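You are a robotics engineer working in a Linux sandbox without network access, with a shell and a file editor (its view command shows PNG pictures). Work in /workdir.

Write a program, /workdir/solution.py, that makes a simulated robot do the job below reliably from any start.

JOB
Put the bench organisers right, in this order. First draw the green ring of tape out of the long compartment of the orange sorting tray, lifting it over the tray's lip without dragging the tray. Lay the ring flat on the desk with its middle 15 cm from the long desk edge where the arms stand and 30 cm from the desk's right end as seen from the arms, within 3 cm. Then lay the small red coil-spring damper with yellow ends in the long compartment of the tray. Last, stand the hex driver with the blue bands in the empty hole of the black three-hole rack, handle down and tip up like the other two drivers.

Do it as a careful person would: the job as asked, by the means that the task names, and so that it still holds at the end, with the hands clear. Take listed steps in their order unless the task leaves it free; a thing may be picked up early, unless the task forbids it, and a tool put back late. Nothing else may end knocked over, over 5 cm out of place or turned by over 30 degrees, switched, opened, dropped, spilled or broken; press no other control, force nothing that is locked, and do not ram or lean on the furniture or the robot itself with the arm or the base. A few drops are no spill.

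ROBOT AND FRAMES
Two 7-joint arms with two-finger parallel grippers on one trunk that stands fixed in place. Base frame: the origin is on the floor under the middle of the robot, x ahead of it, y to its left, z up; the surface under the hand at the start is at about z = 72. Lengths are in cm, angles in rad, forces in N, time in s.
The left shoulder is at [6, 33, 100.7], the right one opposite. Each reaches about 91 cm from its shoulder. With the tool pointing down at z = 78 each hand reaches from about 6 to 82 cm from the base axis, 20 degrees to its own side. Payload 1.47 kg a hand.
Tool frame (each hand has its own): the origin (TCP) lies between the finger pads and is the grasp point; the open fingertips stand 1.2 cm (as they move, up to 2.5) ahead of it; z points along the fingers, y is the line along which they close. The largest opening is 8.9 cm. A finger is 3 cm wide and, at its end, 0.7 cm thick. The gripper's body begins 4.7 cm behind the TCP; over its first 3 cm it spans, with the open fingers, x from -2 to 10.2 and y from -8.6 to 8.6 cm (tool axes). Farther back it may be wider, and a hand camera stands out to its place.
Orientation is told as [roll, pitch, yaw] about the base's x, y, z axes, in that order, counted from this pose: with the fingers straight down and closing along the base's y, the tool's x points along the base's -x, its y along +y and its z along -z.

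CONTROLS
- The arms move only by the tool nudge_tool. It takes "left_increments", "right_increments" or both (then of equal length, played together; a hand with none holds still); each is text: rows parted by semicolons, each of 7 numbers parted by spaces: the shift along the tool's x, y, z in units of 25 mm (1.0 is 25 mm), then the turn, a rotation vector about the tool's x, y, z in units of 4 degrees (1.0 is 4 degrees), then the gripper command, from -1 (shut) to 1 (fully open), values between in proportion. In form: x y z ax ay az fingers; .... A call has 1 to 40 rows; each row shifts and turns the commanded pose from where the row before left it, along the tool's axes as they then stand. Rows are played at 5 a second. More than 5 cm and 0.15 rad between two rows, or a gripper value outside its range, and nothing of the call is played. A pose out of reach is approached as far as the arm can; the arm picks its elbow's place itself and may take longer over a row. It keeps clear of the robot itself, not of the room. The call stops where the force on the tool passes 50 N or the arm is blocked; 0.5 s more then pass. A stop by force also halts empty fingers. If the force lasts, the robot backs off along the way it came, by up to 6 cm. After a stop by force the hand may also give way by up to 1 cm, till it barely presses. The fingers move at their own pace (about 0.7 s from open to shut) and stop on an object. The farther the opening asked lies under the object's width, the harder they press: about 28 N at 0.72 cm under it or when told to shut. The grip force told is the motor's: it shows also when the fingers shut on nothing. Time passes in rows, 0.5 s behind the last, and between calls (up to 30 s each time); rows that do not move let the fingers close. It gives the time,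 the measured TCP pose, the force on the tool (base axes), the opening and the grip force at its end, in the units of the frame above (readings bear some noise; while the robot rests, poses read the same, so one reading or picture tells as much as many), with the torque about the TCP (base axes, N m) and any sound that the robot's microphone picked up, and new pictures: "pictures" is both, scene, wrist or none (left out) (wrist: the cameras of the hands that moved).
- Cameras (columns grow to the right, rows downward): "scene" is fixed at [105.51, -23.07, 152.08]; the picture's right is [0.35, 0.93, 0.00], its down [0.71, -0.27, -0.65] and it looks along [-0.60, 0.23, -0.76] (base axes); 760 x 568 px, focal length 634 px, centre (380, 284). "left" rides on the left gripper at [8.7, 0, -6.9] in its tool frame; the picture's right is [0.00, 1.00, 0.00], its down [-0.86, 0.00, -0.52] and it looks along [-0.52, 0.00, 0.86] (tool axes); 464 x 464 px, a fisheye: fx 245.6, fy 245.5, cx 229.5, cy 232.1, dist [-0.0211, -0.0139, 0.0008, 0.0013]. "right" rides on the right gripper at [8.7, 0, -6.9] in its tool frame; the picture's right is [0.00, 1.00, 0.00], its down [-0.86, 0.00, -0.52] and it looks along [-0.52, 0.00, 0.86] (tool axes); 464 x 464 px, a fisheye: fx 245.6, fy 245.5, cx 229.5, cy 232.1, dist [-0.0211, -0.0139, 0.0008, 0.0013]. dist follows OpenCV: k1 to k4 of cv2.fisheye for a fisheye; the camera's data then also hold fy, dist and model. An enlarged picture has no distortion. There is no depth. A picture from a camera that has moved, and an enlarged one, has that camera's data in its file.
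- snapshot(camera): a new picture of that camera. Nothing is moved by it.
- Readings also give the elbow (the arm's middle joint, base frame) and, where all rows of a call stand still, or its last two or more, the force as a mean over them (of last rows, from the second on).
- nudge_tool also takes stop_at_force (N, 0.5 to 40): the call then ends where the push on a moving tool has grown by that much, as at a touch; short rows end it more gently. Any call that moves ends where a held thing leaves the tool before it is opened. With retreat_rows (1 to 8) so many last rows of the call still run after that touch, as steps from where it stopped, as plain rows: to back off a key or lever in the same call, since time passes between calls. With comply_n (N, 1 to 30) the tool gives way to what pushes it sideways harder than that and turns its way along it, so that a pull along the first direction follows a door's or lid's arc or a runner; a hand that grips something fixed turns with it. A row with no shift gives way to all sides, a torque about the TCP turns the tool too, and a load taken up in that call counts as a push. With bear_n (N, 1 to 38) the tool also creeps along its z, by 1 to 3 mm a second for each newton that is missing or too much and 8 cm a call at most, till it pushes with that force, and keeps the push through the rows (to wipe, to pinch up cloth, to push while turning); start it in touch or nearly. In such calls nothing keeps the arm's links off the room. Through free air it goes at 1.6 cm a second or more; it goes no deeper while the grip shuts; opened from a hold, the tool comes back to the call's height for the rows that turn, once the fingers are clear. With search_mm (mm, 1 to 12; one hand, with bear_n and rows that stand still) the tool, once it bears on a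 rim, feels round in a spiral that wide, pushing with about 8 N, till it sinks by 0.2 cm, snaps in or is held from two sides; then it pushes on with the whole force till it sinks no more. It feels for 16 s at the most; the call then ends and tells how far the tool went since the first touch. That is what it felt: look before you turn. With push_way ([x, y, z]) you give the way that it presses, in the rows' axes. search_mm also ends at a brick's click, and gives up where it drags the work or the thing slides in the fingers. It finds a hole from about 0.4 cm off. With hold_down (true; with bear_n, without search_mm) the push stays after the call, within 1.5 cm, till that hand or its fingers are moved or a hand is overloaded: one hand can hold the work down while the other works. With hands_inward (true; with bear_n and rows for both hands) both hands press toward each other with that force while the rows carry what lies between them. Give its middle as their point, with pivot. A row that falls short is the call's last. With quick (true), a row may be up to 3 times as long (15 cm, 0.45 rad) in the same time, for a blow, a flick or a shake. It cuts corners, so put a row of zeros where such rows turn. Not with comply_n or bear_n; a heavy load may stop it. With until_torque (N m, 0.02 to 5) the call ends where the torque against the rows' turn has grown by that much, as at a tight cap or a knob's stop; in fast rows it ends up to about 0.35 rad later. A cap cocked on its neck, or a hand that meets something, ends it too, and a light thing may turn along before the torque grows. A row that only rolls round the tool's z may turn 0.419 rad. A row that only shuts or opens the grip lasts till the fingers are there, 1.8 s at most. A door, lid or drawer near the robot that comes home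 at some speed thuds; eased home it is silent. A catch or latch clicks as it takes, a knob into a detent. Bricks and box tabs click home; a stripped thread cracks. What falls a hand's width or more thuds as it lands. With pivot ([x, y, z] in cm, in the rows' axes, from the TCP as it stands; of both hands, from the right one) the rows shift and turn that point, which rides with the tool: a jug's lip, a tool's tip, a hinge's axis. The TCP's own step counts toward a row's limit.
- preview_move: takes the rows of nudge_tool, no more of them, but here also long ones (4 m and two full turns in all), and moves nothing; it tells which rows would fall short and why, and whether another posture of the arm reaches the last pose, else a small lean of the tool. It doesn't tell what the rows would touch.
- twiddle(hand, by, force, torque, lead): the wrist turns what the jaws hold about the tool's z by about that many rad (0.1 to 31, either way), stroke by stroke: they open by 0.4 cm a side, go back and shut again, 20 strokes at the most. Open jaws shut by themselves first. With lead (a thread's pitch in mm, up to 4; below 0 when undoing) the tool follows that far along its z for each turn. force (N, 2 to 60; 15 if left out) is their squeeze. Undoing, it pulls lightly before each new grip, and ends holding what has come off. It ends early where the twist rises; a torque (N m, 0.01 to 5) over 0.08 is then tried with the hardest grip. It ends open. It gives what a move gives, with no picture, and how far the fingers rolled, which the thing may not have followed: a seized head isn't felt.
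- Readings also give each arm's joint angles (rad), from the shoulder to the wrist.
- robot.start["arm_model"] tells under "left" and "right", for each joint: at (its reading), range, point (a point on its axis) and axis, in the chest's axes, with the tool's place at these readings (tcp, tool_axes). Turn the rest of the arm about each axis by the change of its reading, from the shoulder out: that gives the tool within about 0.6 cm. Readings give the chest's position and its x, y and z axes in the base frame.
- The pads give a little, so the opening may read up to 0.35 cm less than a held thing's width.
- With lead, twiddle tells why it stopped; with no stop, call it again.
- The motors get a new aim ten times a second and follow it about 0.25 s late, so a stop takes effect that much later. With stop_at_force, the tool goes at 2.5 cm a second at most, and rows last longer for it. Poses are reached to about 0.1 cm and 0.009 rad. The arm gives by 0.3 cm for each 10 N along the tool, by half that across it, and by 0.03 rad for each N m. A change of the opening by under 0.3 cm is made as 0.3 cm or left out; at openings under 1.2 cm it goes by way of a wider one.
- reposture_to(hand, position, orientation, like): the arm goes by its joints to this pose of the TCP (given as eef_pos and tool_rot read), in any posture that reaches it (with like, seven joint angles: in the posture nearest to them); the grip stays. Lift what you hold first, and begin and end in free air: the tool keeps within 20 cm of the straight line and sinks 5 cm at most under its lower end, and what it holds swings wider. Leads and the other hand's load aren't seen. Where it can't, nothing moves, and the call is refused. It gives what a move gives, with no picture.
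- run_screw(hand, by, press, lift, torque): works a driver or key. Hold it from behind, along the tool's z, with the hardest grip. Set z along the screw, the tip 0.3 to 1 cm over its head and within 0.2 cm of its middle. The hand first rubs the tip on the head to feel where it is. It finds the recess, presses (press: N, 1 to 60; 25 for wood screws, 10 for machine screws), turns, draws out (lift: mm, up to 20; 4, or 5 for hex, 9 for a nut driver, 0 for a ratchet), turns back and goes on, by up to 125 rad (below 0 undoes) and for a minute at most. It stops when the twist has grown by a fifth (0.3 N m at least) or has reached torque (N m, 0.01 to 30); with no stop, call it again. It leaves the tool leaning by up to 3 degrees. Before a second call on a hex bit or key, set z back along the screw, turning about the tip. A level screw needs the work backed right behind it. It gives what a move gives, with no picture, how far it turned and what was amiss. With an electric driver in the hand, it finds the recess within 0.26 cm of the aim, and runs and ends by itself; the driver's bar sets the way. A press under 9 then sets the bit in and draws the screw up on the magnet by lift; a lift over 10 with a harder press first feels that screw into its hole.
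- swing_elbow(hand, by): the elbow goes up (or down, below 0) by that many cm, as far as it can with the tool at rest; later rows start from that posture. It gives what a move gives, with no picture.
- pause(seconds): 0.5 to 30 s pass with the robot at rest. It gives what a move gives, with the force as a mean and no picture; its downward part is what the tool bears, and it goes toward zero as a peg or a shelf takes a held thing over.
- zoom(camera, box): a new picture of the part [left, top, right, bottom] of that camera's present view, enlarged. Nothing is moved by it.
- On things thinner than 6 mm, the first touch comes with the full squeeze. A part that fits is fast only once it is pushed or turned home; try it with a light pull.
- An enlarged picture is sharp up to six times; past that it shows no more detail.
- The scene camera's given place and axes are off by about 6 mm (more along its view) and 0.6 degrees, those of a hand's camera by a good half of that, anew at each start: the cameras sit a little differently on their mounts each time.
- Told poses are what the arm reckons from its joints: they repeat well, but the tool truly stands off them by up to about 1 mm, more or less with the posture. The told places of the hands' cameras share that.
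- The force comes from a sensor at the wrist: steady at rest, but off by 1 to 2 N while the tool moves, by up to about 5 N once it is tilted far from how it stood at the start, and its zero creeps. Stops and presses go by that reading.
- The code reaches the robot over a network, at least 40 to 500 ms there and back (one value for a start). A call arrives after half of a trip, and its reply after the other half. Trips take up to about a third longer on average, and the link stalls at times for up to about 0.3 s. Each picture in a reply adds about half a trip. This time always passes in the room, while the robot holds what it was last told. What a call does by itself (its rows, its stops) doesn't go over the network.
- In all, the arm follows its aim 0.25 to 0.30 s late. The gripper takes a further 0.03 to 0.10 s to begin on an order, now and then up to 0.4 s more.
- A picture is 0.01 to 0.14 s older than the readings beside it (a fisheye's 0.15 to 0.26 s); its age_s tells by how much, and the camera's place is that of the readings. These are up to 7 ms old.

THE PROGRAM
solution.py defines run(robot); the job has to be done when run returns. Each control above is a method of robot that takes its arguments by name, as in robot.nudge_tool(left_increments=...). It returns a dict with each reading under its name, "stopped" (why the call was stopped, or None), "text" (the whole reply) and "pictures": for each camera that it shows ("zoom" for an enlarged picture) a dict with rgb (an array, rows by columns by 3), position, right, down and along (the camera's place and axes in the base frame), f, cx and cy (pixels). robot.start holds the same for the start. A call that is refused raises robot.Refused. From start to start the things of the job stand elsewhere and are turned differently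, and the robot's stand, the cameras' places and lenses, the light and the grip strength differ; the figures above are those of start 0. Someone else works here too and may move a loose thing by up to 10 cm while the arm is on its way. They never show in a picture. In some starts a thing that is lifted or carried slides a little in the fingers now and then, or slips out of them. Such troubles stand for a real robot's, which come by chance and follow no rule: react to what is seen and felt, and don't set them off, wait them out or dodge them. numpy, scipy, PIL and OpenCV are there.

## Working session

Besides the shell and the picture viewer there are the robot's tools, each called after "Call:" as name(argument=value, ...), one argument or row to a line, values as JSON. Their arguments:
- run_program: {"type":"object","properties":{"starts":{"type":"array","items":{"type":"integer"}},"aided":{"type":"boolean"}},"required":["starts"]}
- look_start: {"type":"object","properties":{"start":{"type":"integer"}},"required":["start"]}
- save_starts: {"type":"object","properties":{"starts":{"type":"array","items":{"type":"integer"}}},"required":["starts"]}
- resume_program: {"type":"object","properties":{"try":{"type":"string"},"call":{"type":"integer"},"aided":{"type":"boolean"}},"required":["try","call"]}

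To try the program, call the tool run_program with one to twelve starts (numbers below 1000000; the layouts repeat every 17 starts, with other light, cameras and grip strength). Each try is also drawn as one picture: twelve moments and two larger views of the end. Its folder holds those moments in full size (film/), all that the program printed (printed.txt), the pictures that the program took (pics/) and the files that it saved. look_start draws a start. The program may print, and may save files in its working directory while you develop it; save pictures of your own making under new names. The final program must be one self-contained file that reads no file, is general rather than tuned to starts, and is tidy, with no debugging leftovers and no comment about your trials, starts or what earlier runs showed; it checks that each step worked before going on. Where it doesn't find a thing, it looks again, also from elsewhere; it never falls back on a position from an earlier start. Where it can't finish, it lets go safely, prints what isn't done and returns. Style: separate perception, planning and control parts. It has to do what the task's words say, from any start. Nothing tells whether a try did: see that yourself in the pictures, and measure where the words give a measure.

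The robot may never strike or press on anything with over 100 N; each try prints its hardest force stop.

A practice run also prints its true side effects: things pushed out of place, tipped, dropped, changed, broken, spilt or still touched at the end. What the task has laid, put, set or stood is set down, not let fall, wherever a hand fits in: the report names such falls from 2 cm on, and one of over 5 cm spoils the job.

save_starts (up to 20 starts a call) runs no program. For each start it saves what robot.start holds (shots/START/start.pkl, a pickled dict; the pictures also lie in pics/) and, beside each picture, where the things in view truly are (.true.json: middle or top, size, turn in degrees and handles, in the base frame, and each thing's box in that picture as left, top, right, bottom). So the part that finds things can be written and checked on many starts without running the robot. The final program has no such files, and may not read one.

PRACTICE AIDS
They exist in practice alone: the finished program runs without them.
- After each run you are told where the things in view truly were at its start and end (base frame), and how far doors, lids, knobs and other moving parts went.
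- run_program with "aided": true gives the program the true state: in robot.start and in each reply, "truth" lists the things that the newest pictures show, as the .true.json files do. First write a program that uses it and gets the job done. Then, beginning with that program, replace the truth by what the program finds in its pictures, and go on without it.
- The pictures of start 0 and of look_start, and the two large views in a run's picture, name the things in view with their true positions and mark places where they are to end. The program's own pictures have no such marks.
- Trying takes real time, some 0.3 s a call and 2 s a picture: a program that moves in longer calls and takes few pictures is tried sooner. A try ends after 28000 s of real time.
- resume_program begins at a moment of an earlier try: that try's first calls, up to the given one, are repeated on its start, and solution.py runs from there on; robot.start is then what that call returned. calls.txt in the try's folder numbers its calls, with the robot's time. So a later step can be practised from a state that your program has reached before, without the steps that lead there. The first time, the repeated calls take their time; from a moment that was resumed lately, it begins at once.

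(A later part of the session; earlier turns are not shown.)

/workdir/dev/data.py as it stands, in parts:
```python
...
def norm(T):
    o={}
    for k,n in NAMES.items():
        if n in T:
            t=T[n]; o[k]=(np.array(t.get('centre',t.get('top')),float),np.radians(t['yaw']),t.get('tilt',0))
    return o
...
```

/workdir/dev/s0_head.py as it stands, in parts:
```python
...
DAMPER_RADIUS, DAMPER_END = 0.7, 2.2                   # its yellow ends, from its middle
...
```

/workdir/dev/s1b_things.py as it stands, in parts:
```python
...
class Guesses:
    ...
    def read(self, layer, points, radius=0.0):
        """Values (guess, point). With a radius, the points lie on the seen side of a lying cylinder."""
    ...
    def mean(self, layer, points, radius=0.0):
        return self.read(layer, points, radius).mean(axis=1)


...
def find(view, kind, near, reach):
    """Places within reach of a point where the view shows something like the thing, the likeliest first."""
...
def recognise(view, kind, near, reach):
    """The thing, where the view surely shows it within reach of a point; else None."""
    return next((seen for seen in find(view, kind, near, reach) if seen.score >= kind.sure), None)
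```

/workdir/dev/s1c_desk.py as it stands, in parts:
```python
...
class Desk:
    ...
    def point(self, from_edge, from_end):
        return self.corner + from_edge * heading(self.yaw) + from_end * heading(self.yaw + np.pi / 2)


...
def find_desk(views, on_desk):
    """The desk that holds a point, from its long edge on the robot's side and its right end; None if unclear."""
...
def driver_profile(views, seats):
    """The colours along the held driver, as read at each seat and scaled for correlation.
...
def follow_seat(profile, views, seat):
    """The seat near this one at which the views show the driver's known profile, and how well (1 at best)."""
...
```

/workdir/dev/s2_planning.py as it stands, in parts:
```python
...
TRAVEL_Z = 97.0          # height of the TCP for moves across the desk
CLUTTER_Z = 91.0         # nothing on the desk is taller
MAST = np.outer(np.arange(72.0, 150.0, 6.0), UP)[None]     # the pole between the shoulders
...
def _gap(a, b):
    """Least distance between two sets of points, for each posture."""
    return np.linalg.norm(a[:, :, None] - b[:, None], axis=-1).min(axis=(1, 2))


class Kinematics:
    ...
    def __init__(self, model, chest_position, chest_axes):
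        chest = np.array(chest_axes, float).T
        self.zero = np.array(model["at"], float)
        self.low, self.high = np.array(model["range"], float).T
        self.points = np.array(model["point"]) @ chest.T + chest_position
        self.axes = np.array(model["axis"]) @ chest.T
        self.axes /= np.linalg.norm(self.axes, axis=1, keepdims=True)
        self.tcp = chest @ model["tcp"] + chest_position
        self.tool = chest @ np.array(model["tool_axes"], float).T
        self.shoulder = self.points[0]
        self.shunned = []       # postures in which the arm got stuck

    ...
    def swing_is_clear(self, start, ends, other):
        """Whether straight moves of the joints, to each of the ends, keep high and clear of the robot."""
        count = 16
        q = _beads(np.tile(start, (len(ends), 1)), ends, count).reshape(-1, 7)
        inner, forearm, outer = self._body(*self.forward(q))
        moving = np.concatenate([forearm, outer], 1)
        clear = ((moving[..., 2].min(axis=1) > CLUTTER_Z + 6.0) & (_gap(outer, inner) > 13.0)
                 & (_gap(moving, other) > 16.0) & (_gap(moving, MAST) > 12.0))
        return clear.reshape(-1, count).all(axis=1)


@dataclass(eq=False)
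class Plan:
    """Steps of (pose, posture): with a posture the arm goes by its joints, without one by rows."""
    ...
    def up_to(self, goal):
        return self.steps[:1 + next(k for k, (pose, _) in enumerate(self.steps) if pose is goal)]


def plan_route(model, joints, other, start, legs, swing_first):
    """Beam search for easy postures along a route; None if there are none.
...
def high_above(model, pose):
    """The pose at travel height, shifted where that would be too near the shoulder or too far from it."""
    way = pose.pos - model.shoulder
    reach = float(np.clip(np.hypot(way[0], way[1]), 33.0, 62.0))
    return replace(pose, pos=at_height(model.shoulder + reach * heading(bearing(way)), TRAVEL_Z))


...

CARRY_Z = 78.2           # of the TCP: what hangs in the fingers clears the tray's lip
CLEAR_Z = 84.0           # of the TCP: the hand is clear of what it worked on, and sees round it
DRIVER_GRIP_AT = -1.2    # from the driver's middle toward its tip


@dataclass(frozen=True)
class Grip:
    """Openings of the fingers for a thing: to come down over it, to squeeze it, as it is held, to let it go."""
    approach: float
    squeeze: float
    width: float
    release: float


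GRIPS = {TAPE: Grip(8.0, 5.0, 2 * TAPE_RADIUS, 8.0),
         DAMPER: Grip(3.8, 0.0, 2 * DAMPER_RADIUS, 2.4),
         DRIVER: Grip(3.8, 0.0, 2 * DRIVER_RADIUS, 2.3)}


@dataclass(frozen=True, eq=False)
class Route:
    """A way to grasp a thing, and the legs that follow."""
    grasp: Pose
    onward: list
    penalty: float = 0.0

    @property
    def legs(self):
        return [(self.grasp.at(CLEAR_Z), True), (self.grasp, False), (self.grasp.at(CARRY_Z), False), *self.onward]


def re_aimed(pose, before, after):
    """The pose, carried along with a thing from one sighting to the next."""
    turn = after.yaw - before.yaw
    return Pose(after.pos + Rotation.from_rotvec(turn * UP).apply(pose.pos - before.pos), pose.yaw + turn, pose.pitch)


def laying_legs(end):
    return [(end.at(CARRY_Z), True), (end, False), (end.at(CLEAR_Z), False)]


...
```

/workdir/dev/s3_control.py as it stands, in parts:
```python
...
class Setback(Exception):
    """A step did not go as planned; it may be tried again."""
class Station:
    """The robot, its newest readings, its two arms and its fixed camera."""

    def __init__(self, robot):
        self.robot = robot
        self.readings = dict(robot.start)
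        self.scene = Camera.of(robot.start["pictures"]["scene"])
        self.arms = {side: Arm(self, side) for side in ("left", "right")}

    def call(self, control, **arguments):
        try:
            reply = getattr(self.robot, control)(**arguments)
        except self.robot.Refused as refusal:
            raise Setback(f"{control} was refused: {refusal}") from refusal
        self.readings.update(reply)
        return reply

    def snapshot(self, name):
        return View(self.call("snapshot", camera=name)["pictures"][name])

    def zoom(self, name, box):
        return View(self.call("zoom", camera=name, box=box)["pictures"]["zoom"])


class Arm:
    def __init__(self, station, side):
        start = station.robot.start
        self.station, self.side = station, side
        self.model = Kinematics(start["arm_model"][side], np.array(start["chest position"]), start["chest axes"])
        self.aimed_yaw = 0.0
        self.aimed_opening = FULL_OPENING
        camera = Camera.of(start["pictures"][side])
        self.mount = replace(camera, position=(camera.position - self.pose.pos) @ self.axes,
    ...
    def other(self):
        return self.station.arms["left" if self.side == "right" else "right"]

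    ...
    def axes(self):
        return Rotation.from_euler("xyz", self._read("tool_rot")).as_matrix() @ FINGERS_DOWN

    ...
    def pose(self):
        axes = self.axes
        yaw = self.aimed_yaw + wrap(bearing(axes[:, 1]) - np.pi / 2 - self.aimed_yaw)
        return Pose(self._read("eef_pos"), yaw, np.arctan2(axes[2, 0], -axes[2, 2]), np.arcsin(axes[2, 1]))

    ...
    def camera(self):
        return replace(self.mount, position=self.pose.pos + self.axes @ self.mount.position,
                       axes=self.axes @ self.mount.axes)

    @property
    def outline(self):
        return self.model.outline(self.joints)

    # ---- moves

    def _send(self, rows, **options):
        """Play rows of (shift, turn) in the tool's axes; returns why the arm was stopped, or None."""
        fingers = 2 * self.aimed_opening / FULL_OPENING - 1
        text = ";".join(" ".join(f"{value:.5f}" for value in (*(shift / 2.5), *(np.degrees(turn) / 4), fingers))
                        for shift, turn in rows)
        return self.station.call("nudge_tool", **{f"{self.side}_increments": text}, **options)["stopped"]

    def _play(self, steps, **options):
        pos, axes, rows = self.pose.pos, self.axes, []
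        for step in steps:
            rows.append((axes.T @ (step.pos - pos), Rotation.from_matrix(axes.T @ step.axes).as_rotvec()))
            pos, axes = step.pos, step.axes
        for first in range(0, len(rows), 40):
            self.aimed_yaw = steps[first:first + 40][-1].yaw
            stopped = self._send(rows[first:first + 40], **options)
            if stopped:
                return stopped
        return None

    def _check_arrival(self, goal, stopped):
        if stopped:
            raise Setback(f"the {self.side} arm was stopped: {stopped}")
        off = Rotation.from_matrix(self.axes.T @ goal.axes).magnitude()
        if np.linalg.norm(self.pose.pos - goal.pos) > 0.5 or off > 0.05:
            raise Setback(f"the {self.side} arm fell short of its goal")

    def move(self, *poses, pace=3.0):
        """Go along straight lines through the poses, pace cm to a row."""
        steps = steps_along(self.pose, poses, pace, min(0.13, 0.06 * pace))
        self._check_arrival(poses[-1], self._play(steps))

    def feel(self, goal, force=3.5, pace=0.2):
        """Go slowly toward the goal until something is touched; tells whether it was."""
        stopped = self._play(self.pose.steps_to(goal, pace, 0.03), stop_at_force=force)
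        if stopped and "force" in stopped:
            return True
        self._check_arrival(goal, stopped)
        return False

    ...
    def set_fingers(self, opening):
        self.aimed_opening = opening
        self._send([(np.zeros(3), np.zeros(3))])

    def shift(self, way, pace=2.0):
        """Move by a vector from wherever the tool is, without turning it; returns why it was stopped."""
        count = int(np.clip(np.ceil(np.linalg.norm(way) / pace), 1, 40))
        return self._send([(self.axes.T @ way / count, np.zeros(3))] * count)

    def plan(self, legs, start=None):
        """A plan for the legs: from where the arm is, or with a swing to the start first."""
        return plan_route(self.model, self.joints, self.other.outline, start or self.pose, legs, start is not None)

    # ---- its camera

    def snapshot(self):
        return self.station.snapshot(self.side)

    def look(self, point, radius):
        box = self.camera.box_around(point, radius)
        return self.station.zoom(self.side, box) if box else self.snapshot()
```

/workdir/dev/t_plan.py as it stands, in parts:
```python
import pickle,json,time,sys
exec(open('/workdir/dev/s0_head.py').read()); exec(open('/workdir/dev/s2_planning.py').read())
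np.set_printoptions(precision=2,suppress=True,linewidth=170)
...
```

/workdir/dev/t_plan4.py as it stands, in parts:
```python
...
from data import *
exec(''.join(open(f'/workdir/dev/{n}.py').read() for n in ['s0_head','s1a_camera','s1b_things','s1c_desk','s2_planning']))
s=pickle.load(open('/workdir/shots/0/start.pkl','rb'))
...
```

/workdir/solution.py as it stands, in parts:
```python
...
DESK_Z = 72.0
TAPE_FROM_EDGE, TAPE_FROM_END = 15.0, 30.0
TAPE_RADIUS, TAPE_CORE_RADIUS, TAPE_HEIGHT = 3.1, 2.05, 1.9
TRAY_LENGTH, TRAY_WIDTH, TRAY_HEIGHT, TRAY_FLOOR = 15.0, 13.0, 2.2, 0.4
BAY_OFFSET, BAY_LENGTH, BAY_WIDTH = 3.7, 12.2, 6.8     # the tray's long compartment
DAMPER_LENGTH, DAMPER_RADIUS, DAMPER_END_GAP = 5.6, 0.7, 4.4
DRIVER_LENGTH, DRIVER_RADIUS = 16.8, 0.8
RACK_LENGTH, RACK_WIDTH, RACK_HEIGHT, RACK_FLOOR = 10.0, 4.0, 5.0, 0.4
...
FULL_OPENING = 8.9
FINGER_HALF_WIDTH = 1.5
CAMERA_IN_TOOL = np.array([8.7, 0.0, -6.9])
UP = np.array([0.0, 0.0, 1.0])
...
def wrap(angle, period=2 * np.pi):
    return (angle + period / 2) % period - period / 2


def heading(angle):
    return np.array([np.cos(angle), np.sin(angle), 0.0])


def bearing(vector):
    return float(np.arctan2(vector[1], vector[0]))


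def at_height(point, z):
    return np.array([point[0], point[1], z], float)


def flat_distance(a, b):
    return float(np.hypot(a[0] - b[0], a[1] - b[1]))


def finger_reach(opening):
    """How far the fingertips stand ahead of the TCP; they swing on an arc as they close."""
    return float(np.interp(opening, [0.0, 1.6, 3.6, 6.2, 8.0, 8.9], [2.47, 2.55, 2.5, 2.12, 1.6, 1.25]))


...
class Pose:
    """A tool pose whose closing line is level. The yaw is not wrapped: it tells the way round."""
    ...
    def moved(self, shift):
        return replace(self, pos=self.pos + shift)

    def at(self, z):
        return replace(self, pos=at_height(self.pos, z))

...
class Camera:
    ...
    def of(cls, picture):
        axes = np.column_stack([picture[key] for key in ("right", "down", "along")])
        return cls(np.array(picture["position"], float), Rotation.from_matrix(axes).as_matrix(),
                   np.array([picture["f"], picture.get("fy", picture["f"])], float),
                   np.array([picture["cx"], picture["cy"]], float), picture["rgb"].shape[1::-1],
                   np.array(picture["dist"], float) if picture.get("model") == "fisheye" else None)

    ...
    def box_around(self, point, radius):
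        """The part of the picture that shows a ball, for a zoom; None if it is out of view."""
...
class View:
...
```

```bash
cd /workdir; cp -r dev dev_bak1; python3 - <<'E'
p='dev/s2_planning.py'; s=open(p).read()
a=s.index('CARRY_Z = 78.2')
s=s[:a]+'''CARRY_Z = 78.2           # of the TCP: what hangs in the fingers clears the tray's lip
CLEAR_Z = 84.0           # of the TCP: the hand is clear of what it worked on, and sees round it
DRIVER_GRIP_AT = -1.2    # from the driver's middle toward its tip


@dataclass(frozen=True)
class Grip:
    """Openings of the fingers for a thing: to come down over it, to squeeze it, as it is held, to let it go."""
    approach: float
    squeeze: float
    width: float
    release: float


GRIPS = {TAPE: Grip(8.0, 5.0, 2 * TAPE_RADIUS, 8.0),
         DAMPER: Grip(3.6, 0.0, 2 * DAMPER_RADIUS, 2.4),
         DRIVER: Grip(3.8, 0.0, 2 * DRIVER_RADIUS, 2.3)}


class Route:
    """A way to grasp a thing and take it somewhere."""

    def __init__(self, grasp, onward, penalty=0.0):
        self.grasp, self.penalty = grasp, penalty
        self.hover, self.last = grasp.at(CLEAR_Z), onward[-1][0]
        self.legs = [(self.hover, True), (grasp, False), (grasp.at(CARRY_Z), False), *onward]


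def re_aimed(pose, before, after):
    """The pose, carried along with a thing from one place to another."""
    turn = after.yaw - before.yaw
    return replace(pose, pos=after.pos + Rotation.from_rotvec(turn * UP).apply(pose.pos - before.pos),
                   yaw=pose.yaw + turn)


def laying_legs(end):
    return [(end.at(CARRY_Z), True), (end, False), (end.at(CLEAR_Z), False)]


def bay_of(tray):
    """The middle of the floor of the tray's long compartment."""
    return at_height(tray.pos + BAY_OFFSET * heading(tray.yaw), DESK_Z + TRAY_FLOOR)


def in_bay(point, tray):
    way = point - bay_of(tray)
    return abs(way @ heading(tray.yaw)) < BAY_WIDTH / 2 and abs(way @ heading(tray.yaw + np.pi / 2)) < BAY_LENGTH / 2


def tape_place(tape, goal):
    return replace(tape, pos=at_height(goal, tape.pos[2] - TRAY_FLOOR))


def tape_routes(tape, tray, goal):
    """The fingers close along the compartment, or else along the tray's nearest side, where they have room."""
    away = bearing(tape.pos - tray.pos)
    yaw = tray.yaw if in_bay(tape.pos, tray) else away + wrap(tray.yaw - away, np.pi / 2)
    grasps = [Pose(at_height(tape.pos, DESK_Z + TRAY_FLOOR + 0.35 + finger_reach(GRIPS[TAPE].width)), yaw + flip)
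              for flip in (0.0, np.pi)]
    return [Route(grasp, laying_legs(re_aimed(grasp, tape, tape_place(tape, goal)))) for grasp in grasps]


def pinch(pose, grip):
    """The pose, drawn back along its fingers until their tips just clear the desk."""
    x, y, z = pose.axes[2]
    lowest = FINGER_HALF_WIDTH * abs(x) + (grip.approach / 2 + 0.4) * abs(y) - finger_reach(grip.width) * z
    return pose.moved(pose.axes[:, 2] * (DESK_Z + 0.1 + lowest - pose.pos[2]) / z)


def rod_routes(rod, grip, place, shoulder):
    """Ways to move a lying rod to a place. The wrist may lean away from a near shoulder or toward a far one."""
    outward = bearing(rod.pos - shoulder) + (0.0 if flat_distance(rod.pos, shoulder) < 45.0 else np.pi)
    routes = []
    for lean, penalty in ((0.0, 0.0), (0.12, 0.4), (0.22, 0.9)):
        for yaw in (rod.yaw, rod.yaw + np.pi):
            grasp = pinch(Pose(rod.pos, yaw, lean * np.cos(outward - yaw), -lean * np.sin(outward - yaw)), grip)
            routes.append(Route(grasp, laying_legs(re_aimed(grasp, rod, place)), penalty))
    return routes


def damper_place(damper, tray):
    """Along the middle of the compartment, whichever way round is nearer."""
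    return replace(damper, pos=bay_of(tray) + DAMPER_RADIUS * UP,
                   yaw=damper.yaw + wrap(tray.yaw + np.pi / 2 - damper.yaw, np.pi))


def handier_place(driver, shoulder):
    """A little way along the driver's own line, toward where the arm works with ease."""
    way = driver.pos - shoulder
    sense = np.sign(way @ heading(driver.yaw)) * np.sign(45.0 - np.hypot(way[0], way[1]))
    return replace(driver, pos=driver.pos + 5.0 * sense * heading(driver.yaw))


def driver_seat(grasp, driver):
    """Where a driver that lies on the desk sits in the fingers."""
    middle = grasp.axes.T @ (driver.pos - grasp.pos)
    return np.array([middle[0], middle[2], grasp.pitch])


def driver_end(seat, hole, yaw):
    """The pose that holds the driver upright on the hole's floor."""
    upright = Pose(at_height(hole.pos, DESK_Z + RACK_FLOOR + DRIVER_LENGTH / 2), yaw, np.pi / 2 + seat[2])
    return upright.moved(-upright.axes @ [seat[0], 0.0, seat[1]])


def standing_legs(end):
    """To a pose in front of the rack, over the hole, down into it, and back out."""
    over = end.moved((RACK_HEIGHT + 1.2) * UP)
    return [(over.moved(9.0 * heading(end.yaw)), True), (over, True), (end, False),
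            (end.moved(-7.0 * end.axes[:, 2]), False)]


def driver_routes(driver, hole, shoulder):
    """The hand leans toward the tip as it grasps, so that it stays clear of the desk once the driver is upright.

    It comes to the rack from the side that faces the shoulder, and may turn either way round to get there.
    """
    facing = bearing(shoulder - hole.pos)
    facing += wrap(hole.yaw + np.pi / 2 - facing, np.pi)
    routes = []
    for lean, penalty in ((0.26, 0.0), (0.18, 0.6)):
        grasp = pinch(Pose(driver.pos + DRIVER_GRIP_AT * heading(driver.yaw), driver.yaw + np.pi, -lean), GRIPS[DRIVER])
        turn = wrap(facing - grasp.yaw)
        for yaw in (grasp.yaw + turn, grasp.yaw + turn - np.copysign(2 * np.pi, turn)):
            routes.append(Route(grasp, standing_legs(driver_end(driver_seat(grasp, driver), hole, yaw)), penalty))
    return routes
'''
old=s[s.index('        clear = ((moving[..., 2].min(axis=1)'):s.index('@dataclass(eq=False)\nclass Plan')]
s=s.replace(old,'''        margins = np.array([moving[..., 2].min(axis=1) - CLUTTER_Z - 6.0, _gap(outer, inner) - 13.0,
                            _gap(moving, other) - 16.0, _gap(moving, MAST) - 12.0])
        clear = np.all(margins > np.minimum(margins[:, :1] - 0.5, 0.0), axis=0)
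        return clear.reshape(-1, count).all(axis=1)


''')
s=s.replace('''        """Whether straight moves of the joints, to each of the ends, keep high and clear of the robot."""''','''        """Whether straight moves of the joints keep high and clear of the robot, or as much so as the start is."""''')
open(p,'w').write(s)

p='dev/s3_control.py'; s=open(p).read()
s=s.replace('''    """The robot, its newest readings, its two arms and its fixed camera."""''','''    """The robot, its newest readings and its two arms."""''')
s=s.replace('''        self.scene = Camera.of(robot.start["pictures"]["scene"])\n''','')
a=s.index('    def snapshot(self, name):'); b=s.index('class Arm:')
s=s[:a]+'''    def arm_near(self, point):
        return min(self.arms.values(), key=lambda arm: flat_distance(arm.model.shoulder, point))

    def rank(self, routes_for):
        """(cost, arm, route) of the routes that an arm could follow with the other out of its way, cheapest first."""
        for arm in self.arms.values():
            arm.rise()
        options = [(arm, route) for arm in self.arms.values() for route in routes_for(arm.model.shoulder)]
        ranked = []
        for arm, route in sorted(options, key=lambda option: option[1].penalty):
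            if ranked and route.penalty > ranked[0][0]:
                break
            plan = plan_route(arm.model, arm.joints, arm.other.model.base, high_above(arm.model, route.grasp),
                              route.legs, True)
            if plan:
                ranked = sorted([*ranked, (plan.cost + route.penalty, arm, route)], key=lambda entry: entry[0])
        return ranked


'''+s[b:]
s=s.replace('''    def _check_arrival(self, goal, stopped):
        if stopped:
            raise Setback(f"the {self.side} arm was stopped: {stopped}")
        off = Rotation.from_matrix(self.axes.T @ goal.axes).magnitude()
        if np.linalg.norm(self.pose.pos - goal.pos) > 0.5 or off > 0.05:
            raise Setback(f"the {self.side} arm fell short of its goal")
''','''    def _check_arrival(self, goal, stopped):
        off = Rotation.from_matrix(self.axes.T @ goal.axes).magnitude()
        if stopped or np.linalg.norm(self.pose.pos - goal.pos) > 0.5 or off > 0.05:
            if not stopped or "blocked" in stopped:
                self.model.shunned.append(self.joints)
            raise Setback(f"the {self.side} arm fell short of its goal ({stopped or 'out of its reach'})")
''')
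s=s.replace('''            if stopped:
                raise Setback(f"the {self.side} arm was stopped: {stopped}")
        self.aimed_yaw = goal.yaw
        self._check_arrival(goal, None)
''','''            if stopped:
                break
        self.aimed_yaw = goal.yaw
        self._check_arrival(goal, stopped)
''')
a=s.index('    def plan(self, legs, start=None):')
s=s[:a]+'''    def plan(self, legs, start=None):
        """A plan for the legs: from where the arm is, or with a swing to the start first."""
        return plan_route(self.model, self.joints, self.other.outline, start or self.pose, legs, start is not None)

    def carry(self, legs):
        """Follow the first of the legs, in a posture that suits the rest as well."""
        plan = self.plan(legs)
        if plan is None:
            raise Setback(f"the {self.side} arm has no posture for the way ahead")
        self.run(plan.up_to(legs[0][0]), pace=2.0)

    def rise(self):
        """Go straight up from the work, then on to travel height."""
        if self.pose.pos[2] < CLEAR_Z - 0.5:
            self.shift((CLEAR_Z - self.pose.pos[2]) * UP)
        if self.pose.pos[2] < TRAVEL_Z - 0.5:
            self.shift(high_above(self.model, self.pose).pos - self.pose.pos)
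        if self.pose.pos[2] < TRAVEL_Z - 3.0:
            raise Setback(f"the {self.side} arm could not rise")

    def travel(self, pose, make_way=True):
        """Go to a pose high over the desk; the other arm makes way if need be."""
        if np.linalg.norm(self.pose.pos - pose.pos) < 1.0 and np.abs(wrap(self.pose.angles - pose.angles)).max() < 0.05:
            return
        self.rise()
        plan = self.plan([], pose)
        if make_way and (plan is None or _gap(self.other.outline, pose.pos[None, None]) < 28.0):
            self.other.park()
            plan = self.plan([], pose)
        if plan is None:
            raise Setback(f"the {self.side} arm has no free way")
        self.run(plan.steps)

    def park(self):
        side = np.sign(self.model.shoulder[1])
        self.travel(Pose(self.model.shoulder + [26.0, 22.0 * side, 3.0], 0.8 * side), make_way=False)

    # ---- its camera

    def snapshot(self):
        return View(self.station.call("snapshot", camera=self.side)["pictures"][self.side])

    def look(self, point, radius):
        """An enlarged view of a ball, or the whole view if the ball lies outside it."""
        box = self.camera.box_around(point, radius)
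        return View(self.station.call("zoom", camera=self.side, box=box)["pictures"]["zoom"]) if box else self.snapshot()

    def views_of_driver(self, seat):
        """Views of the held driver's shaft and of its handle, in the tool's frame."""
        handle = np.array([seat[0], 0.0, seat[1]]) - 3.6 * np.array([np.cos(seat[2]), 0.0, np.sin(seat[2])])
        views = [self.snapshot(), self.look(self.pose.pos + self.axes @ handle, 4.5)]
        for view in views:
            view.camera = replace(view.camera, position=self.mount.position, axes=self.mount.axes)
        return views
'''
s=s.replace('''    # ---- moves
''','''    def holds(self, grip):
        return self.aimed_opening <= grip.squeeze and abs(self.opening - grip.width) < 0.5

    # ---- moves
''')
open(p,'w').write(s)
p='dev/s2_planning.py'; s=open(p).read()
s=s.replace('''        self.shunned = []''','''        self.base = (self.shoulder - np.outer([-6, 0, 6, 12, 18, 24], UP))[None]      # what never moves
        self.shunned = []''')
open(p,'w').write(s)
E
cat > dev/s4_job.py <<'E'
# ======================================================================================
# Looking round
# ======================================================================================

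WORK_AREA, WORK_REACH = np.array([50.0, 0.0, DESK_Z]), 75.0
VANTAGE_Z = 109.0
VANTAGES = [np.array([x, side * y, VANTAGE_Z]) for x, y in ((35, 20), (55, 32), (38, 60), (58, 8)) for side in (1, -1)]


class Lookout:
    """Keeps track of the things, and moves the hands' cameras to see them."""

    def __init__(self, station):
        self.station = station
        self.sightings = {}
        self.fresh = set()      # the things that nothing has disturbed since they were seen

    def spot(self, arm, kind, near, reach, view=None):
        """Look for a thing from where the arm is, enlarging what is unclear; None if it is not seen."""
        self.fresh.discard(kind)
        for seen in find(view or arm.snapshot(), kind, near, reach)[:3]:
            if kind.sure / 4 < seen.score < kind.sure:
                seen = recognise(arm.look(seen.pos, kind.radius), kind, seen.pos, 3.0)
            if seen and seen.score >= kind.sure:
                return self._note(kind, seen)
        return None

    def _note(self, kind, seen):
        """Of the turns at which the thing looks alike, keep the one it had; the tape marks the tray's long side."""
        if kind in self.sightings:
            before = self.sightings[kind].yaw
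        else:
            before = bearing(self.sightings[TAPE].pos - seen.pos) if kind is TRAY else seen.yaw
        self.sightings[kind] = replace(seen, yaw=before + wrap(seen.yaw - before, kind.period))
        self.fresh.add(kind)
        return self.sightings[kind]

    def _scan(self, arm, kind, view):
        if kind is not TRAY:
            return self.spot(arm, kind, WORK_AREA, WORK_REACH, view)
        clue = self.sightings.get(TRAY) or self.sightings.get(TAPE)
        return clue and self.spot(arm, kind, clue.pos, 14.0, view)

    def views(self, near=None):
        """(arm, view) from one vantage after another: first over the point, if one is given, then farther off."""
        places = VANTAGES if near is None else [near, *sorted(VANTAGES, key=lambda place: flat_distance(place, near))]
        for place in places:
            arm = self.station.arm_near(place)
            try:
                arm.travel(high_above(arm.model, Pose(place, 0.0)).at(VANTAGE_Z) if place is near else Pose(place, 0.0))
            except Setback as setback:
                print(f"Passing over a vantage: {setback}")
                continue
            yield arm, arm.snapshot()

    def survey(self):
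        """Find the desk's edges, and note the things that show on the way."""
        views = []
        for arm, view in self.views():
            views.append(view)
            for kind in (TAPE, TRAY, DAMPER, DRIVER, HOLE):
                if kind not in self.fresh:
                    self._scan(arm, kind, view)
            desk = len(views) > 1 and TAPE in self.fresh and find_desk(views, self.sightings[TAPE].pos)
            if desk:
                return desk
        raise Setback("the tape, or the edges of the desk that it lies on, were not found")

    def locate(self, kind):
        """Where a thing is: as last seen if that still holds, else by looking for it."""
        if kind not in self.fresh:
            last = self.sightings.get(kind)
            if not any(self._scan(arm, kind, view) for arm, view in self.views(last and last.pos)):
                raise Setback(f"the {kind.name} was not found")
        return self.sightings[kind]

    def measure_hole(self):
        """The hole from straight above, twice, with the hand half a turn apart: the camera's own offset cancels."""
        hole = self.locate(HOLE)
        arm, squares = self.station.arm_near(hole.pos), []
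        for flip in (0.0, np.pi):
            yaw = hole.yaw + flip
            arm.travel(Pose(at_height(hole.pos + CAMERA_IN_TOOL[0] * heading(yaw), TRAVEL_Z), yaw))
            seen = self.spot(arm, HOLE, hole.pos, 12.0)
            if seen is None or flat_distance(seen.pos, hole.pos) > 2.0 or abs(seen.yaw - hole.yaw) > 0.3:
                raise Setback("the rack's empty hole is not where it was seen")
            squares.append(fit(arm.look(seen.pos, 3.5), match_square, seen.pos, seen.yaw, 0.01))
            hole = seen
        return replace(hole, pos=np.mean([square.pos for square in squares], axis=0),
                       yaw=np.mean([square.yaw for square in squares]))


# ======================================================================================
# The job
# ======================================================================================

ATTEMPTS = 7
TAPE_TOLERANCE = 1.7
EASY_COST = 1.6          # of a route; over this, the driver is first laid where it is handier
POKES = [(0.0, 0.0), (0.3, 0.0), (-0.3, 0.0), (0.0, 0.3), (0.0, -0.3), (0.6, 0.0), (-0.6, 0.0)]


@dataclass(frozen=True, eq=False)
class Hold:
    """A thing in the fingers, and how it lay when it was grasped."""
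    arm: Arm
    kind: Kind
    route: Route
    grasp: Pose
    seen: Sighting


class Job:
    def __init__(self, robot):
        self.station = Station(robot)
        self.lookout = Lookout(self.station)
        self.tape_goal = None
        self.hold = None
        self.filled_hole = None

    # ---- taking and laying

    def _approach(self, ranked):
        """Bring the first arm that can follow its route over the thing."""
        for _, arm, route in ranked:
            arm.other.park()
            plan = arm.plan(route.legs, high_above(arm.model, route.grasp))
            if plan:
                arm.run(plan.up_to(route.hover))
                return arm, route
        raise Setback("neither arm has a way to do it")

    def take(self, kind, ranked):
        """Grasp a thing, once two looks in a row show it at the same place."""
        planned, grip = self.lookout.sightings[kind], GRIPS[kind]
        arm, route = self._approach(ranked)
        before = None
        for _ in range(5):
            seen = self.lookout.spot(arm, kind, planned.pos, 14.0)
            if seen is None or flat_distance(seen.pos, planned.pos) > 2.5 or abs(seen.yaw - planned.yaw) > 0.3:
                self.lookout.fresh.discard(kind)
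                raise Setback(f"the {kind.name} is not where it was seen")
            grasp = re_aimed(route.grasp, planned, seen)
            if before and flat_distance(seen.pos, before.pos) < 0.35:
                break
            arm.aimed_opening, before = grip.approach, seen
            arm.move(grasp.moved(2.6 * UP), pace=2.0)
        else:
            raise Setback(f"the {kind.name} does not lie still")
        self.lookout.fresh.discard(kind)
        arm.move(grasp.moved(2.6 * UP), pace=1.0)
        if arm.feel(grasp) and arm.pose.pos[2] > grasp.pos[2] + 0.6:
            raise Setback("the fingers came down on something")
        arm.set_fingers(grip.squeeze)
        self.hold = Hold(arm, kind, route, arm.pose, seen)
        self._check_hold()

    def _check_hold(self):
        if not self.hold.arm.holds(GRIPS[self.hold.kind]):
            raise Setback(f"the {self.hold.kind.name} is not in the fingers")

    def lift(self):
        self.hold.arm.move(self.hold.grasp.at(CARRY_Z), pace=1.0)
        self._check_hold()

    def carry_to(self, place):
        self.hold.arm.carry(laying_legs(re_aimed(self.hold.grasp, self.hold.seen, place)))
        self._check_hold()

    def lay(self, place, leeway):
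        """Feel down to the place and let go, unless the thing meets something more than the leeway above it."""
        arm, kind, end = self.hold.arm, self.hold.kind, re_aimed(self.hold.grasp, self.hold.seen, place)
        arm.move(end.at(CARRY_Z), pace=1.0)
        if not arm.feel(end.moved(-1.2 * UP)) or arm.pose.pos[2] > end.pos[2] + leeway:
            raise Setback(f"the {kind.name} did not come to rest at the expected height")
        self.let_go()
        arm.move(arm.pose.at(CLEAR_Z), pace=1.5)
        self.lookout.spot(arm, kind, place.pos, 14.0)

    def let_go(self):
        self.hold.arm.set_fingers(GRIPS[self.hold.kind].release)
        self.hold = None

    def put_back(self):
        """Set the held thing down where it was taken or, failing that, under the hand."""
        arm, grasp = self.hold.arm, self.hold.grasp
        try:
            arm.shift(max(self.hold.route.last.pos[2] - 4.0, CARRY_Z, arm.pose.pos[2]) * UP - arm.pose.pos[2] * UP)
            arm.carry(laying_legs(grasp))
        except Setback as setback:
            print(f"Setting it down on the spot: {setback}")
        if arm.holds(GRIPS[self.hold.kind]):
            arm.feel(arm.pose.at(grasp.pos[2] - 1.2))

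    def recover(self):
        """After a setback: empty the fingers without a fall, and get both hands up."""
        try:
            if self.hold and self.hold.arm.holds(GRIPS[self.hold.kind]):
                self.put_back()
        except Setback as setback:
            print(f"While setting it down: {setback}")
        try:
            if self.hold:
                self.let_go()
            for arm in self.station.arms.values():
                arm.rise()
                arm.set_fingers(FULL_OPENING)
        except Setback as setback:
            print(f"While raising the hands: {setback}")

    # ---- the tape

    def tape_is_laid(self):
        if self.tape_goal is None:
            self.tape_goal = self.lookout.survey().point(TAPE_FROM_EDGE, TAPE_FROM_END)
        return flat_distance(self.lookout.locate(TAPE).pos, self.tape_goal) < TAPE_TOLERANCE

    def lay_tape(self):
        tray, tape = self.lookout.locate(TRAY), self.lookout.locate(TAPE)
        self.lookout.fresh.discard(TRAY)
        self.take(TAPE, self.station.rank(lambda shoulder: tape_routes(tape, tray, self.tape_goal)))
        place = tape_place(self.hold.seen, self.tape_goal)
        self.lift()
        self.carry_to(place)
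        self.lay(place, 2.0)

    # ---- the damper

    def damper_is_laid(self):
        tray, damper = self.lookout.locate(TRAY), self.lookout.locate(DAMPER)
        return all(in_bay(damper.pos + end * heading(damper.yaw), tray) for end in (DAMPER_END, -DAMPER_END))

    def lay_damper(self):
        tray, damper = self.lookout.locate(TRAY), self.lookout.locate(DAMPER)
        self.lookout.fresh.discard(TRAY)
        self.take(DAMPER, self.station.rank(
            lambda shoulder: rod_routes(damper, GRIPS[DAMPER], damper_place(damper, tray), shoulder)))
        arm = self.hold.arm
        self.lift()
        self.carry_to(damper_place(self.hold.seen, tray))
        check = fit(arm.snapshot(), match_tray, tray.pos, tray.yaw, 0.02)
        DEBUG("tray check", check.score, check.pos - tray.pos, check.yaw - tray.yaw)
        self.lay(damper_place(self.hold.seen, tray), 1.3)

    # ---- the driver

    def driver_is_stood(self):
        hole = self.filled_hole
        if hole is None:
            return False

        def shows_it(arm):
            score = fit(arm.look(hole.pos + 7.0 * UP, 9.0), match_stood_driver, hole.pos, hole.yaw, 0.0).score
            DEBUG("stood", score)
            return score > 0.3
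        return shows_it(self.station.arm_near(hole.pos)) or any(shows_it(arm) for arm, _ in self.lookout.views(hole.pos))

    def stand_driver(self):
        self.filled_hole = None
        hole, driver = self.lookout.measure_hole(), self.lookout.locate(DRIVER)
        ranked = self.station.rank(lambda shoulder: driver_routes(driver, hole, shoulder))
        if not ranked or ranked[0][0] > EASY_COST:
            driver = self.make_handier(driver, self.station.arm_near(hole.pos).model.shoulder)
            ranked = self.station.rank(lambda shoulder: driver_routes(driver, hole, shoulder))
        self.take(DRIVER, ranked)
        self.insert_driver(hole)

    def make_handier(self, driver, shoulder):
        place = handier_place(driver, shoulder)
        self.take(DRIVER, self.station.rank(lambda origin: rod_routes(driver, GRIPS[DRIVER], place, origin)))
        self.lift()
        self.carry_to(place)
        self.lay(place, 1.0)
        return self.lookout.locate(DRIVER)

    def insert_driver(self, hole):
        """Turn the held driver upright and feel it into the hole, watching how it sits in the fingers."""
        arm, yaw = self.hold.arm, self.hold.route.last.yaw
        seat = driver_seat(self.hold.grasp, self.hold.seen)
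        profile = driver_profile(arm.views_of_driver(seat), seat)[0]

        def seat_now():
            self._check_hold()
            found, likeness = follow_seat(profile, arm.views_of_driver(seat), seat)
            DEBUG("seat", seat, found, likeness)
            return seat

        self.lift()
        arm.carry(standing_legs(driver_end(seat, hole, yaw)))
        check = fit(arm.snapshot(), match_neighbours, hole.pos, hole.yaw, 0.0)
        DEBUG("rack check", check.score, check.pos - hole.pos)
        seat = seat_now()
        arm.carry(standing_legs(driver_end(seat, hole, yaw))[1:])
        for ahead, aside in POKES:
            seat = seat_now()
            end = driver_end(seat, hole, yaw).moved(ahead * heading(yaw) + aside * heading(yaw + np.pi / 2))
            arm.move(end.moved((RACK_HEIGHT + 0.6) * UP), pace=1.0)
            arm.feel(end.moved(-1.2 * UP), pace=0.3)
            DEBUG("poke", ahead, aside, arm.pose.pos - end.pos)
            if arm.pose.pos[2] < end.pos[2] + 1.4:
                break
            arm.shift((end.pos[2] + RACK_HEIGHT + 0.6 - arm.pose.pos[2]) * UP, pace=1.0)
        else:
            raise Setback("the driver does not go into the hole")
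        self._check_hold()
        self.let_go()
        self.filled_hole = hole
        self.lookout.fresh.discard(HOLE)
        arm.shift(-7.0 * arm.axes[:, 2], pace=1.0)

    # ---- all of it

    def achieve(self, is_done, do):
        """Work at a step until a look shows that it is done; tells whether it is."""
        for attempt in range(ATTEMPTS + 1):
            try:
                if is_done():
                    return True
                if attempt < ATTEMPTS:
                    do()
            except Setback as setback:
                print(f"Setback: {setback}")
                self.recover()
        return False

    def work(self):
        """Do the steps in their order, then look over the first two again; returns those that are not done."""
        steps = [("lay the tape ring on the desk", self.tape_is_laid, self.lay_tape),
                 ("lay the damper in the tray", self.damper_is_laid, self.lay_damper),
                 ("stand the driver in the rack", self.driver_is_stood, self.stand_driver)]
        for k, (_, is_done, do) in enumerate(steps):
            if not self.achieve(is_done, do):
                return [name for name, _, _ in steps[k:]]
        self.lookout.fresh.clear()
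        return [name for name, is_done, do in steps[:2] if not self.achieve(is_done, do)]

    def withdraw(self):
        self.recover()
        for arm in self.station.arms.values():
            try:
                arm.park()
            except Setback as setback:
                print(f"The {arm.side} hand stays raised where it is: {setback}")


def run(robot):
    job = Job(robot)
    try:
        undone = job.work()
    finally:
        job.withdraw()
    print("Not done: " + "; ".join(undone) if undone else "All three steps are done.")
E
cat > dev/wrap.py <<'E'


# ---------------- development logging ----------------
import pickle,builtins,sys,time
LOG=open('log.txt','w'); np.set_printoptions(precision=2,suppress=True,linewidth=200)
def DEBUG(*a): builtins.print('  ',*[round(float(x),3) if isinstance(x,float) else x for x in a],file=LOG,flush=True)
def print(*a): builtins.print(*[str(x)[:110] for x in a]); DEBUG('!!',*a)
T={}; SH=[]; REL={}; ST=[]
def tc(n): t=T[n]; return np.array(t.get('centre',t.get('top')),float)
TN={TAPE:'insulating tape',DAMPER:'spare damper',DRIVER:'blue banded hex driver',HOLE:'left rack hole',TRAY:'comp'}
def stack():
    f=sys._getframe(2); o=[]
    while f and f.f_code.co_name!='work':
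        if f.f_code.co_name[0] not in '_<' and f.f_code.co_name not in('achieve','call','dspot','run'): o.append(f.f_code.co_name)
        f=f.f_back
    return '/'.join(o[::-1][:5])
_call=Station.call
def call(st,control,**a):
    r=_call(st,control,**a); tag=stack()
    h=a.get('hand') or ('left' if 'left_increments' in a else 'right' if 'right_increments' in a else None)
    if h: builtins.print(control[:3],h[0],np.round(r[h+'_eef_pos'],1),np.round(r[h+'_joint angles'],1),r[h+'_width'],r['t'],tag,(r['stopped'] or '')[:150],file=LOG,flush=True)
    note(st,r,tag)
    return r
Station.call=call
def note(st,r,tag):
    for t in r.get('truth',[]):
        n=t['name']
        if n=='sorting tray' and 'top' in t: n='comp'
        o=T.get(n); T[n]=t
        c=lambda t:np.array(t.get('centre',t.get('top')))
        if not o or 'moves' in t or n in ('wheel nut','ball bearing','rod end'): continue
        held=[a for a in st.arms.values() if np.linalg.norm(a.pose.pos-c(t))<5 and a.aimed_opening<a.opening-0.5]
        if held and any(k in n for k in ['tape','damper','blue']):
            a=held[0]; rel=a.axes.T@(c(t)-a.pose.pos)
            if n not in REL or np.abs(REL[n]-rel).max()>0.2: DEBUG('*held',n,rel,t.get('yaw'),t.get('tilt'),a.opening,r.get('t')); REL[n]=rel
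        elif np.abs(c(o)-c(t)).max()>0.25: DEBUG('*moved',n,c(o),o.get('yaw'),'->',c(t),t.get('yaw'),t.get('tilt'),tag,r.get('t'))
    for c,p in r.get('pictures',{}).items():
        SH.append(dict(cam=c,pic=p,truth=dict(T),tag=tag,tools={h:(a.pose.pos,a.axes,a.opening) for h,a in st.arms.items()}))
_spot=Lookout.spot
def dspot(self,arm,kind,near,reach,view=None):
    s=_spot(self,arm,kind,near,reach,view)
    e=s and TN[kind] in T and ((bay_of(s) if kind is TRAY else s.pos)-tc(TN[kind]))[:2]
    DEBUG('spot',len(SH)-1,kind.name,*((s.score,s.pos[:2],round(np.degrees(s.yaw),1),'err',e) if s else ('NONE',))); return s
Lookout.spot=dspot
_mh=Lookout.measure_hole
def dmh(self):
    h=_mh(self); DEBUG('hole',h.pos,np.degrees(h.yaw),'err',TN[HOLE] in T and (h.pos-tc(TN[HOLE]))[:2]); return h
Lookout.measure_hole=dmh
_sv=Lookout.survey
def dsv(self):
    d=_sv(self); g=d.point(15,30)
    if 'desk front' in T:
        y=np.radians(T['desk front']['yaw'])+np.pi/2; DEBUG('goal',g,'err',g-(tc('desk front')+heading(y)-48*heading(y+np.pi/2)))
    else: DEBUG('goal',g)
    return d
Lookout.survey=dsv
_rk=Station.rank
def drk(self,f):
    t=time.process_time(); r=_rk(self,f); DEBUG('rank',[(round(c,2),a.side[0],q.penalty) for c,a,q in r],time.process_time()-t); return r
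Station.rank=drk
_run=run
def run(robot):
    try:
        note(Station(robot),robot.start,'start'); _run(robot)
    finally: pickle.dump(SH,open('shots.pkl','wb'))
E
cat > dev/build.sh <<'E'
#!/bin/bash
# build.sh [dev]
cd /workdir/dev; python3 - "$@" <<'P'
import sys,re
s='\n\n\n'.join(open(n+'.py').read().strip('\n') for n in ['s0_head','s1a_camera','s1b_things','s1c_desk','s2_planning','s3_control','s4_job'])+'\n'
if len(sys.argv)>1: s+=open('wrap.py').read()
else: s=re.sub(r'(?m)^ *DEBUG\(.*\n','',s)
open('../solution.py','w').write(s); compile(s,'solution','exec'); print(len(s.splitlines()),'lines')
P
E
chmod +x dev/build.sh; dev/build.sh dev; grep -h -o "blocked.*\|the held thing.*\|stopped.*" runs/009*/log.txt | cut -c1-100 | sort | uniq -c | sort -rn | head; grep -h "force" runs/009_start18/log.txt | head -3
```

```text
1444 lines
      5 stopped in row 12 (right hand): the force on the tool changed by as much as was asked; the commanded
      4 stopped in row 8 (right hand): the force on the tool changed by as much as was asked; the commanded 
      4 stopped in row 7 (left hand): the force on the tool changed by as much as was asked; the commanded p
      3 stopped in row 7 (right hand): the force on the tool changed by as much as was asked; the commanded 
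      2 stopped: stopped in row 6 (right hand): the held thing left the tool; the commanded pose is now the 
      2 stopped in row 6 (right hand): the held thing left the tool; the commanded pose is now the measured 
      2 stopped in row 5 (left hand): the force on the tool changed by as much as was asked; the commanded p
      1 stopped: stopped in row 6 (right hand): the arm was blocked (arm near the robot's body); the command
      1 stopped: stopped in row 5 (right hand): the arm was blocked (arm near the robot's body); the command
      1 stopped in row 9 (right hand): the force on the tool changed by as much as was asked; the commanded 
```

Call:
run_program(
  starts=[27,28],
  aided=true,
)

```text
start 27: the program ran to its end; ended at 200 s after 137 calls; force stops 0; side effects: none; picture: runs/011_start27/film.png
truly, at the start (base frame, cm): insulating tape middle [38.7, 0.0, 73.3], turned -90.0 degrees; desk front top [32.0, 28.0, 72.0], turned -90.0 degrees; spare damper middle [23.6, 32.3, 72.7], turned -74.0 degrees; sorting tray top [38.7, 0.0, 72.4], turned -90.0 degrees; blue banded hex driver middle [30.4, -32.0, 72.8], turned -90.0 degrees; left rack hole top [63.0, -38.8, 72.4], turned -90.0 degrees; bottle cap middle [62.5, -29.0, 82.7], turned -90.0 degrees; dusting brush middle [53.0, -30.0, 72.8], turned -82.0 degrees; cleaning toothbrush middle [48.5, -30.0, 72.8], turned -87.0 degrees; red banded hex driver middle [63.0, -42.0, 80.8], turned -90.0 degrees; shock oil bottle middle [62.5, -29.0, 77.6], turned -90.0 degrees; silver banded hex driver middle [63.0, -45.2, 80.8], turned -90.0 degrees; driver rack middle [63.0, -42.0, 74.5], turned -90.0 degrees; charger mode dial middle [64.2, 11.4, 77.0], turned to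 35.0 degrees (shut -35.0, open 35.0); charger start button middle [64.2, 8.1, 76.2], slid to -0.0 (shut 0.0, open 0.2); cell checker middle [53.0, 1.0, 73.2], turned -98.0 degrees
truly, at the end (base frame, cm): insulating tape middle [33.2, -19.4, 72.9], turned -97.0 degrees; desk front top [32.0, 28.0, 72.0], turned -90.0 degrees; spare damper middle [22.8, 32.6, 72.7], turned -77.0 degrees; sorting tray top [38.7, 0.0, 72.4], turned -90.0 degrees; blue banded hex driver middle [30.4, -32.0, 72.8], turned -90.0 degrees; left rack hole top [63.0, -38.8, 72.4], turned -90.0 degrees; large sealing ring middle [53.6, 56.3, 72.9], turned -90.0 degrees; motor mount middle [55.0, 63.1, 73.2], turned -110.0 degrees; socket spanner middle [57.1, 59.7, 73.2], turned -125.0 degrees; foam tape pad middle [55.5, 67.9, 73.2], turned -118.0 degrees; silver banded hex driver middle [63.0, -45.2, 80.8], turned -90.0 degrees; red banded hex driver middle [63.0, -42.0, 80.8], turned -90.0 degrees; spares bag film middle [61.0, 66.2, 73.8], its own corners [[50.2, 83.5, 73.0], [50.2, 48.9, 72.5], [71.9, 48.9, 72.5], [71.9, 83.5, 73.0]], 93% lying open; bag zip strip middle [61.1, 48.5, 72.5], turned -90.0 degrees; gear cover middle [55.8, 74.5, 73.3], turned -110.0 degrees; foam strip middle [59.1, 71.0, 73.3], turned -82.0 degrees
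truly, parts that move: charger mode dial turns from -35 (shut) to 35 (open) degrees: 35 at the start, 35 to 35 on the way, 35 at the end; charger start button slides from 0 (shut) to 2 (open) mm: -0 at the start, -0 to -0 on the way, -0 at the end; kitchen scale tare button slides from 0 (shut) to 2 (open) mm: -0 at the start, -0 to -0 on the way, -0 at the end
Setback: the left arm fell short of its goal (stopped in row 3 (left hand): the held thing left the tool; the 
Setback: the left arm fell short of its goal (stopped in row 3 (left hand): the held thing left the tool; the 
Setback: the left arm fell short of its goal (stopped in row 3 (left hand): the held thing left the tool; the 
Setback: the left arm fell short of its goal (stopped in row 3 (left hand): the held thing left the tool; the 
Setback: neither arm has a way to do it
Setback: neither arm has a way to do it
Setback: neither arm has a way to do it
Not done: lay the damper in the tray; stand the driver in the rack

start 28: the program ran to its end; ended at 271 s after 183 calls; force stops 0; side effects: none; picture: runs/011_start28/film.png
truly, at the start (base frame, cm): insulating tape middle [43.7, 15.0, 73.3], turned -90.0 degrees; desk front top [37.0, 43.0, 72.0], turned -90.0 degrees; spare damper middle [32.9, 43.8, 72.7], turned -44.0 degrees; sorting tray top [43.7, 15.0, 72.4], turned -90.0 degrees; blue banded hex driver middle [35.4, -17.0, 72.8], turned -90.0 degrees; left rack hole top [68.0, -23.8, 72.4], turned -90.0 degrees; bottle cap middle [67.5, -14.0, 82.7], turned -90.0 degrees; cleaning toothbrush middle [53.5, -15.0, 72.8], turned -87.0 degrees; dusting brush middle [58.0, -15.0, 72.8], turned -82.0 degrees; rod end middle [38.1, 18.5, 72.6], turned -100.0 degrees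; shock oil bottle middle [67.5, -14.0, 77.6], turned -90.0 degrees; rod end middle [35.2, 19.0, 72.6], turned -70.0 degrees; rod end middle [37.5, 17.1, 72.6], turned -15.0 degrees; wheel nut middle [56.6, 37.6, 72.7], turned -70.0 degrees; sorting tray middle [40.0, 15.0, 73.1], turned -90.0 degrees; red banded hex driver middle [68.0, -27.0, 80.8], turned -90.0 degrees
truly, at the end (base frame, cm): insulating tape middle [37.4, -4.8, 72.9], turned -96.0 degrees; desk front top [37.0, 43.0, 72.0], turned -90.0 degrees; spare damper middle [44.0, 15.1, 73.1], turned -89.0 degrees; sorting tray top [43.7, 15.0, 72.4], turned -90.0 degrees; blue banded hex driver middle [67.9, -23.9, 80.8], turned 89.0 degrees; left rack hole top [68.0, -23.8, 72.4], turned -90.0 degrees; wheel nut middle [56.6, 39.3, 72.7], turned -90.0 degrees; wheel nut middle [56.6, 37.6, 72.7], turned -70.0 degrees; parts dish middle [57.5, 38.4, 72.8], turned -90.0 degrees; wheel nut middle [58.4, 39.3, 72.7], turned -50.0 degrees; large sealing ring middle [58.6, 71.3, 72.9], turned -90.0 degrees; wheel nut middle [58.4, 37.6, 72.7], turned -30.0 degrees
truly, parts that move: kitchen scale tare button slides from 0 (shut) to 2 (open) mm: -0 at the start, -0 to -0 on the way, -0 at the end; charger mode dial turns from -35 (shut) to 35 (open) degrees: 35 at the start, 35 to 35 on the way, 35 at the end; charger start button slides from 0 (shut) to 2 (open) mm: -0 at the start, -0 to -0 on the way, -0 at the end
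Setback: the right arm fell short of its goal (stopped in row 6 (right hand): the held thing left the tool; th
Setback: the blue-banded driver is not where it was seen
Passing over a vantage: reposture_to was refused: it found no way there; nothing moved
All three steps are done.
```

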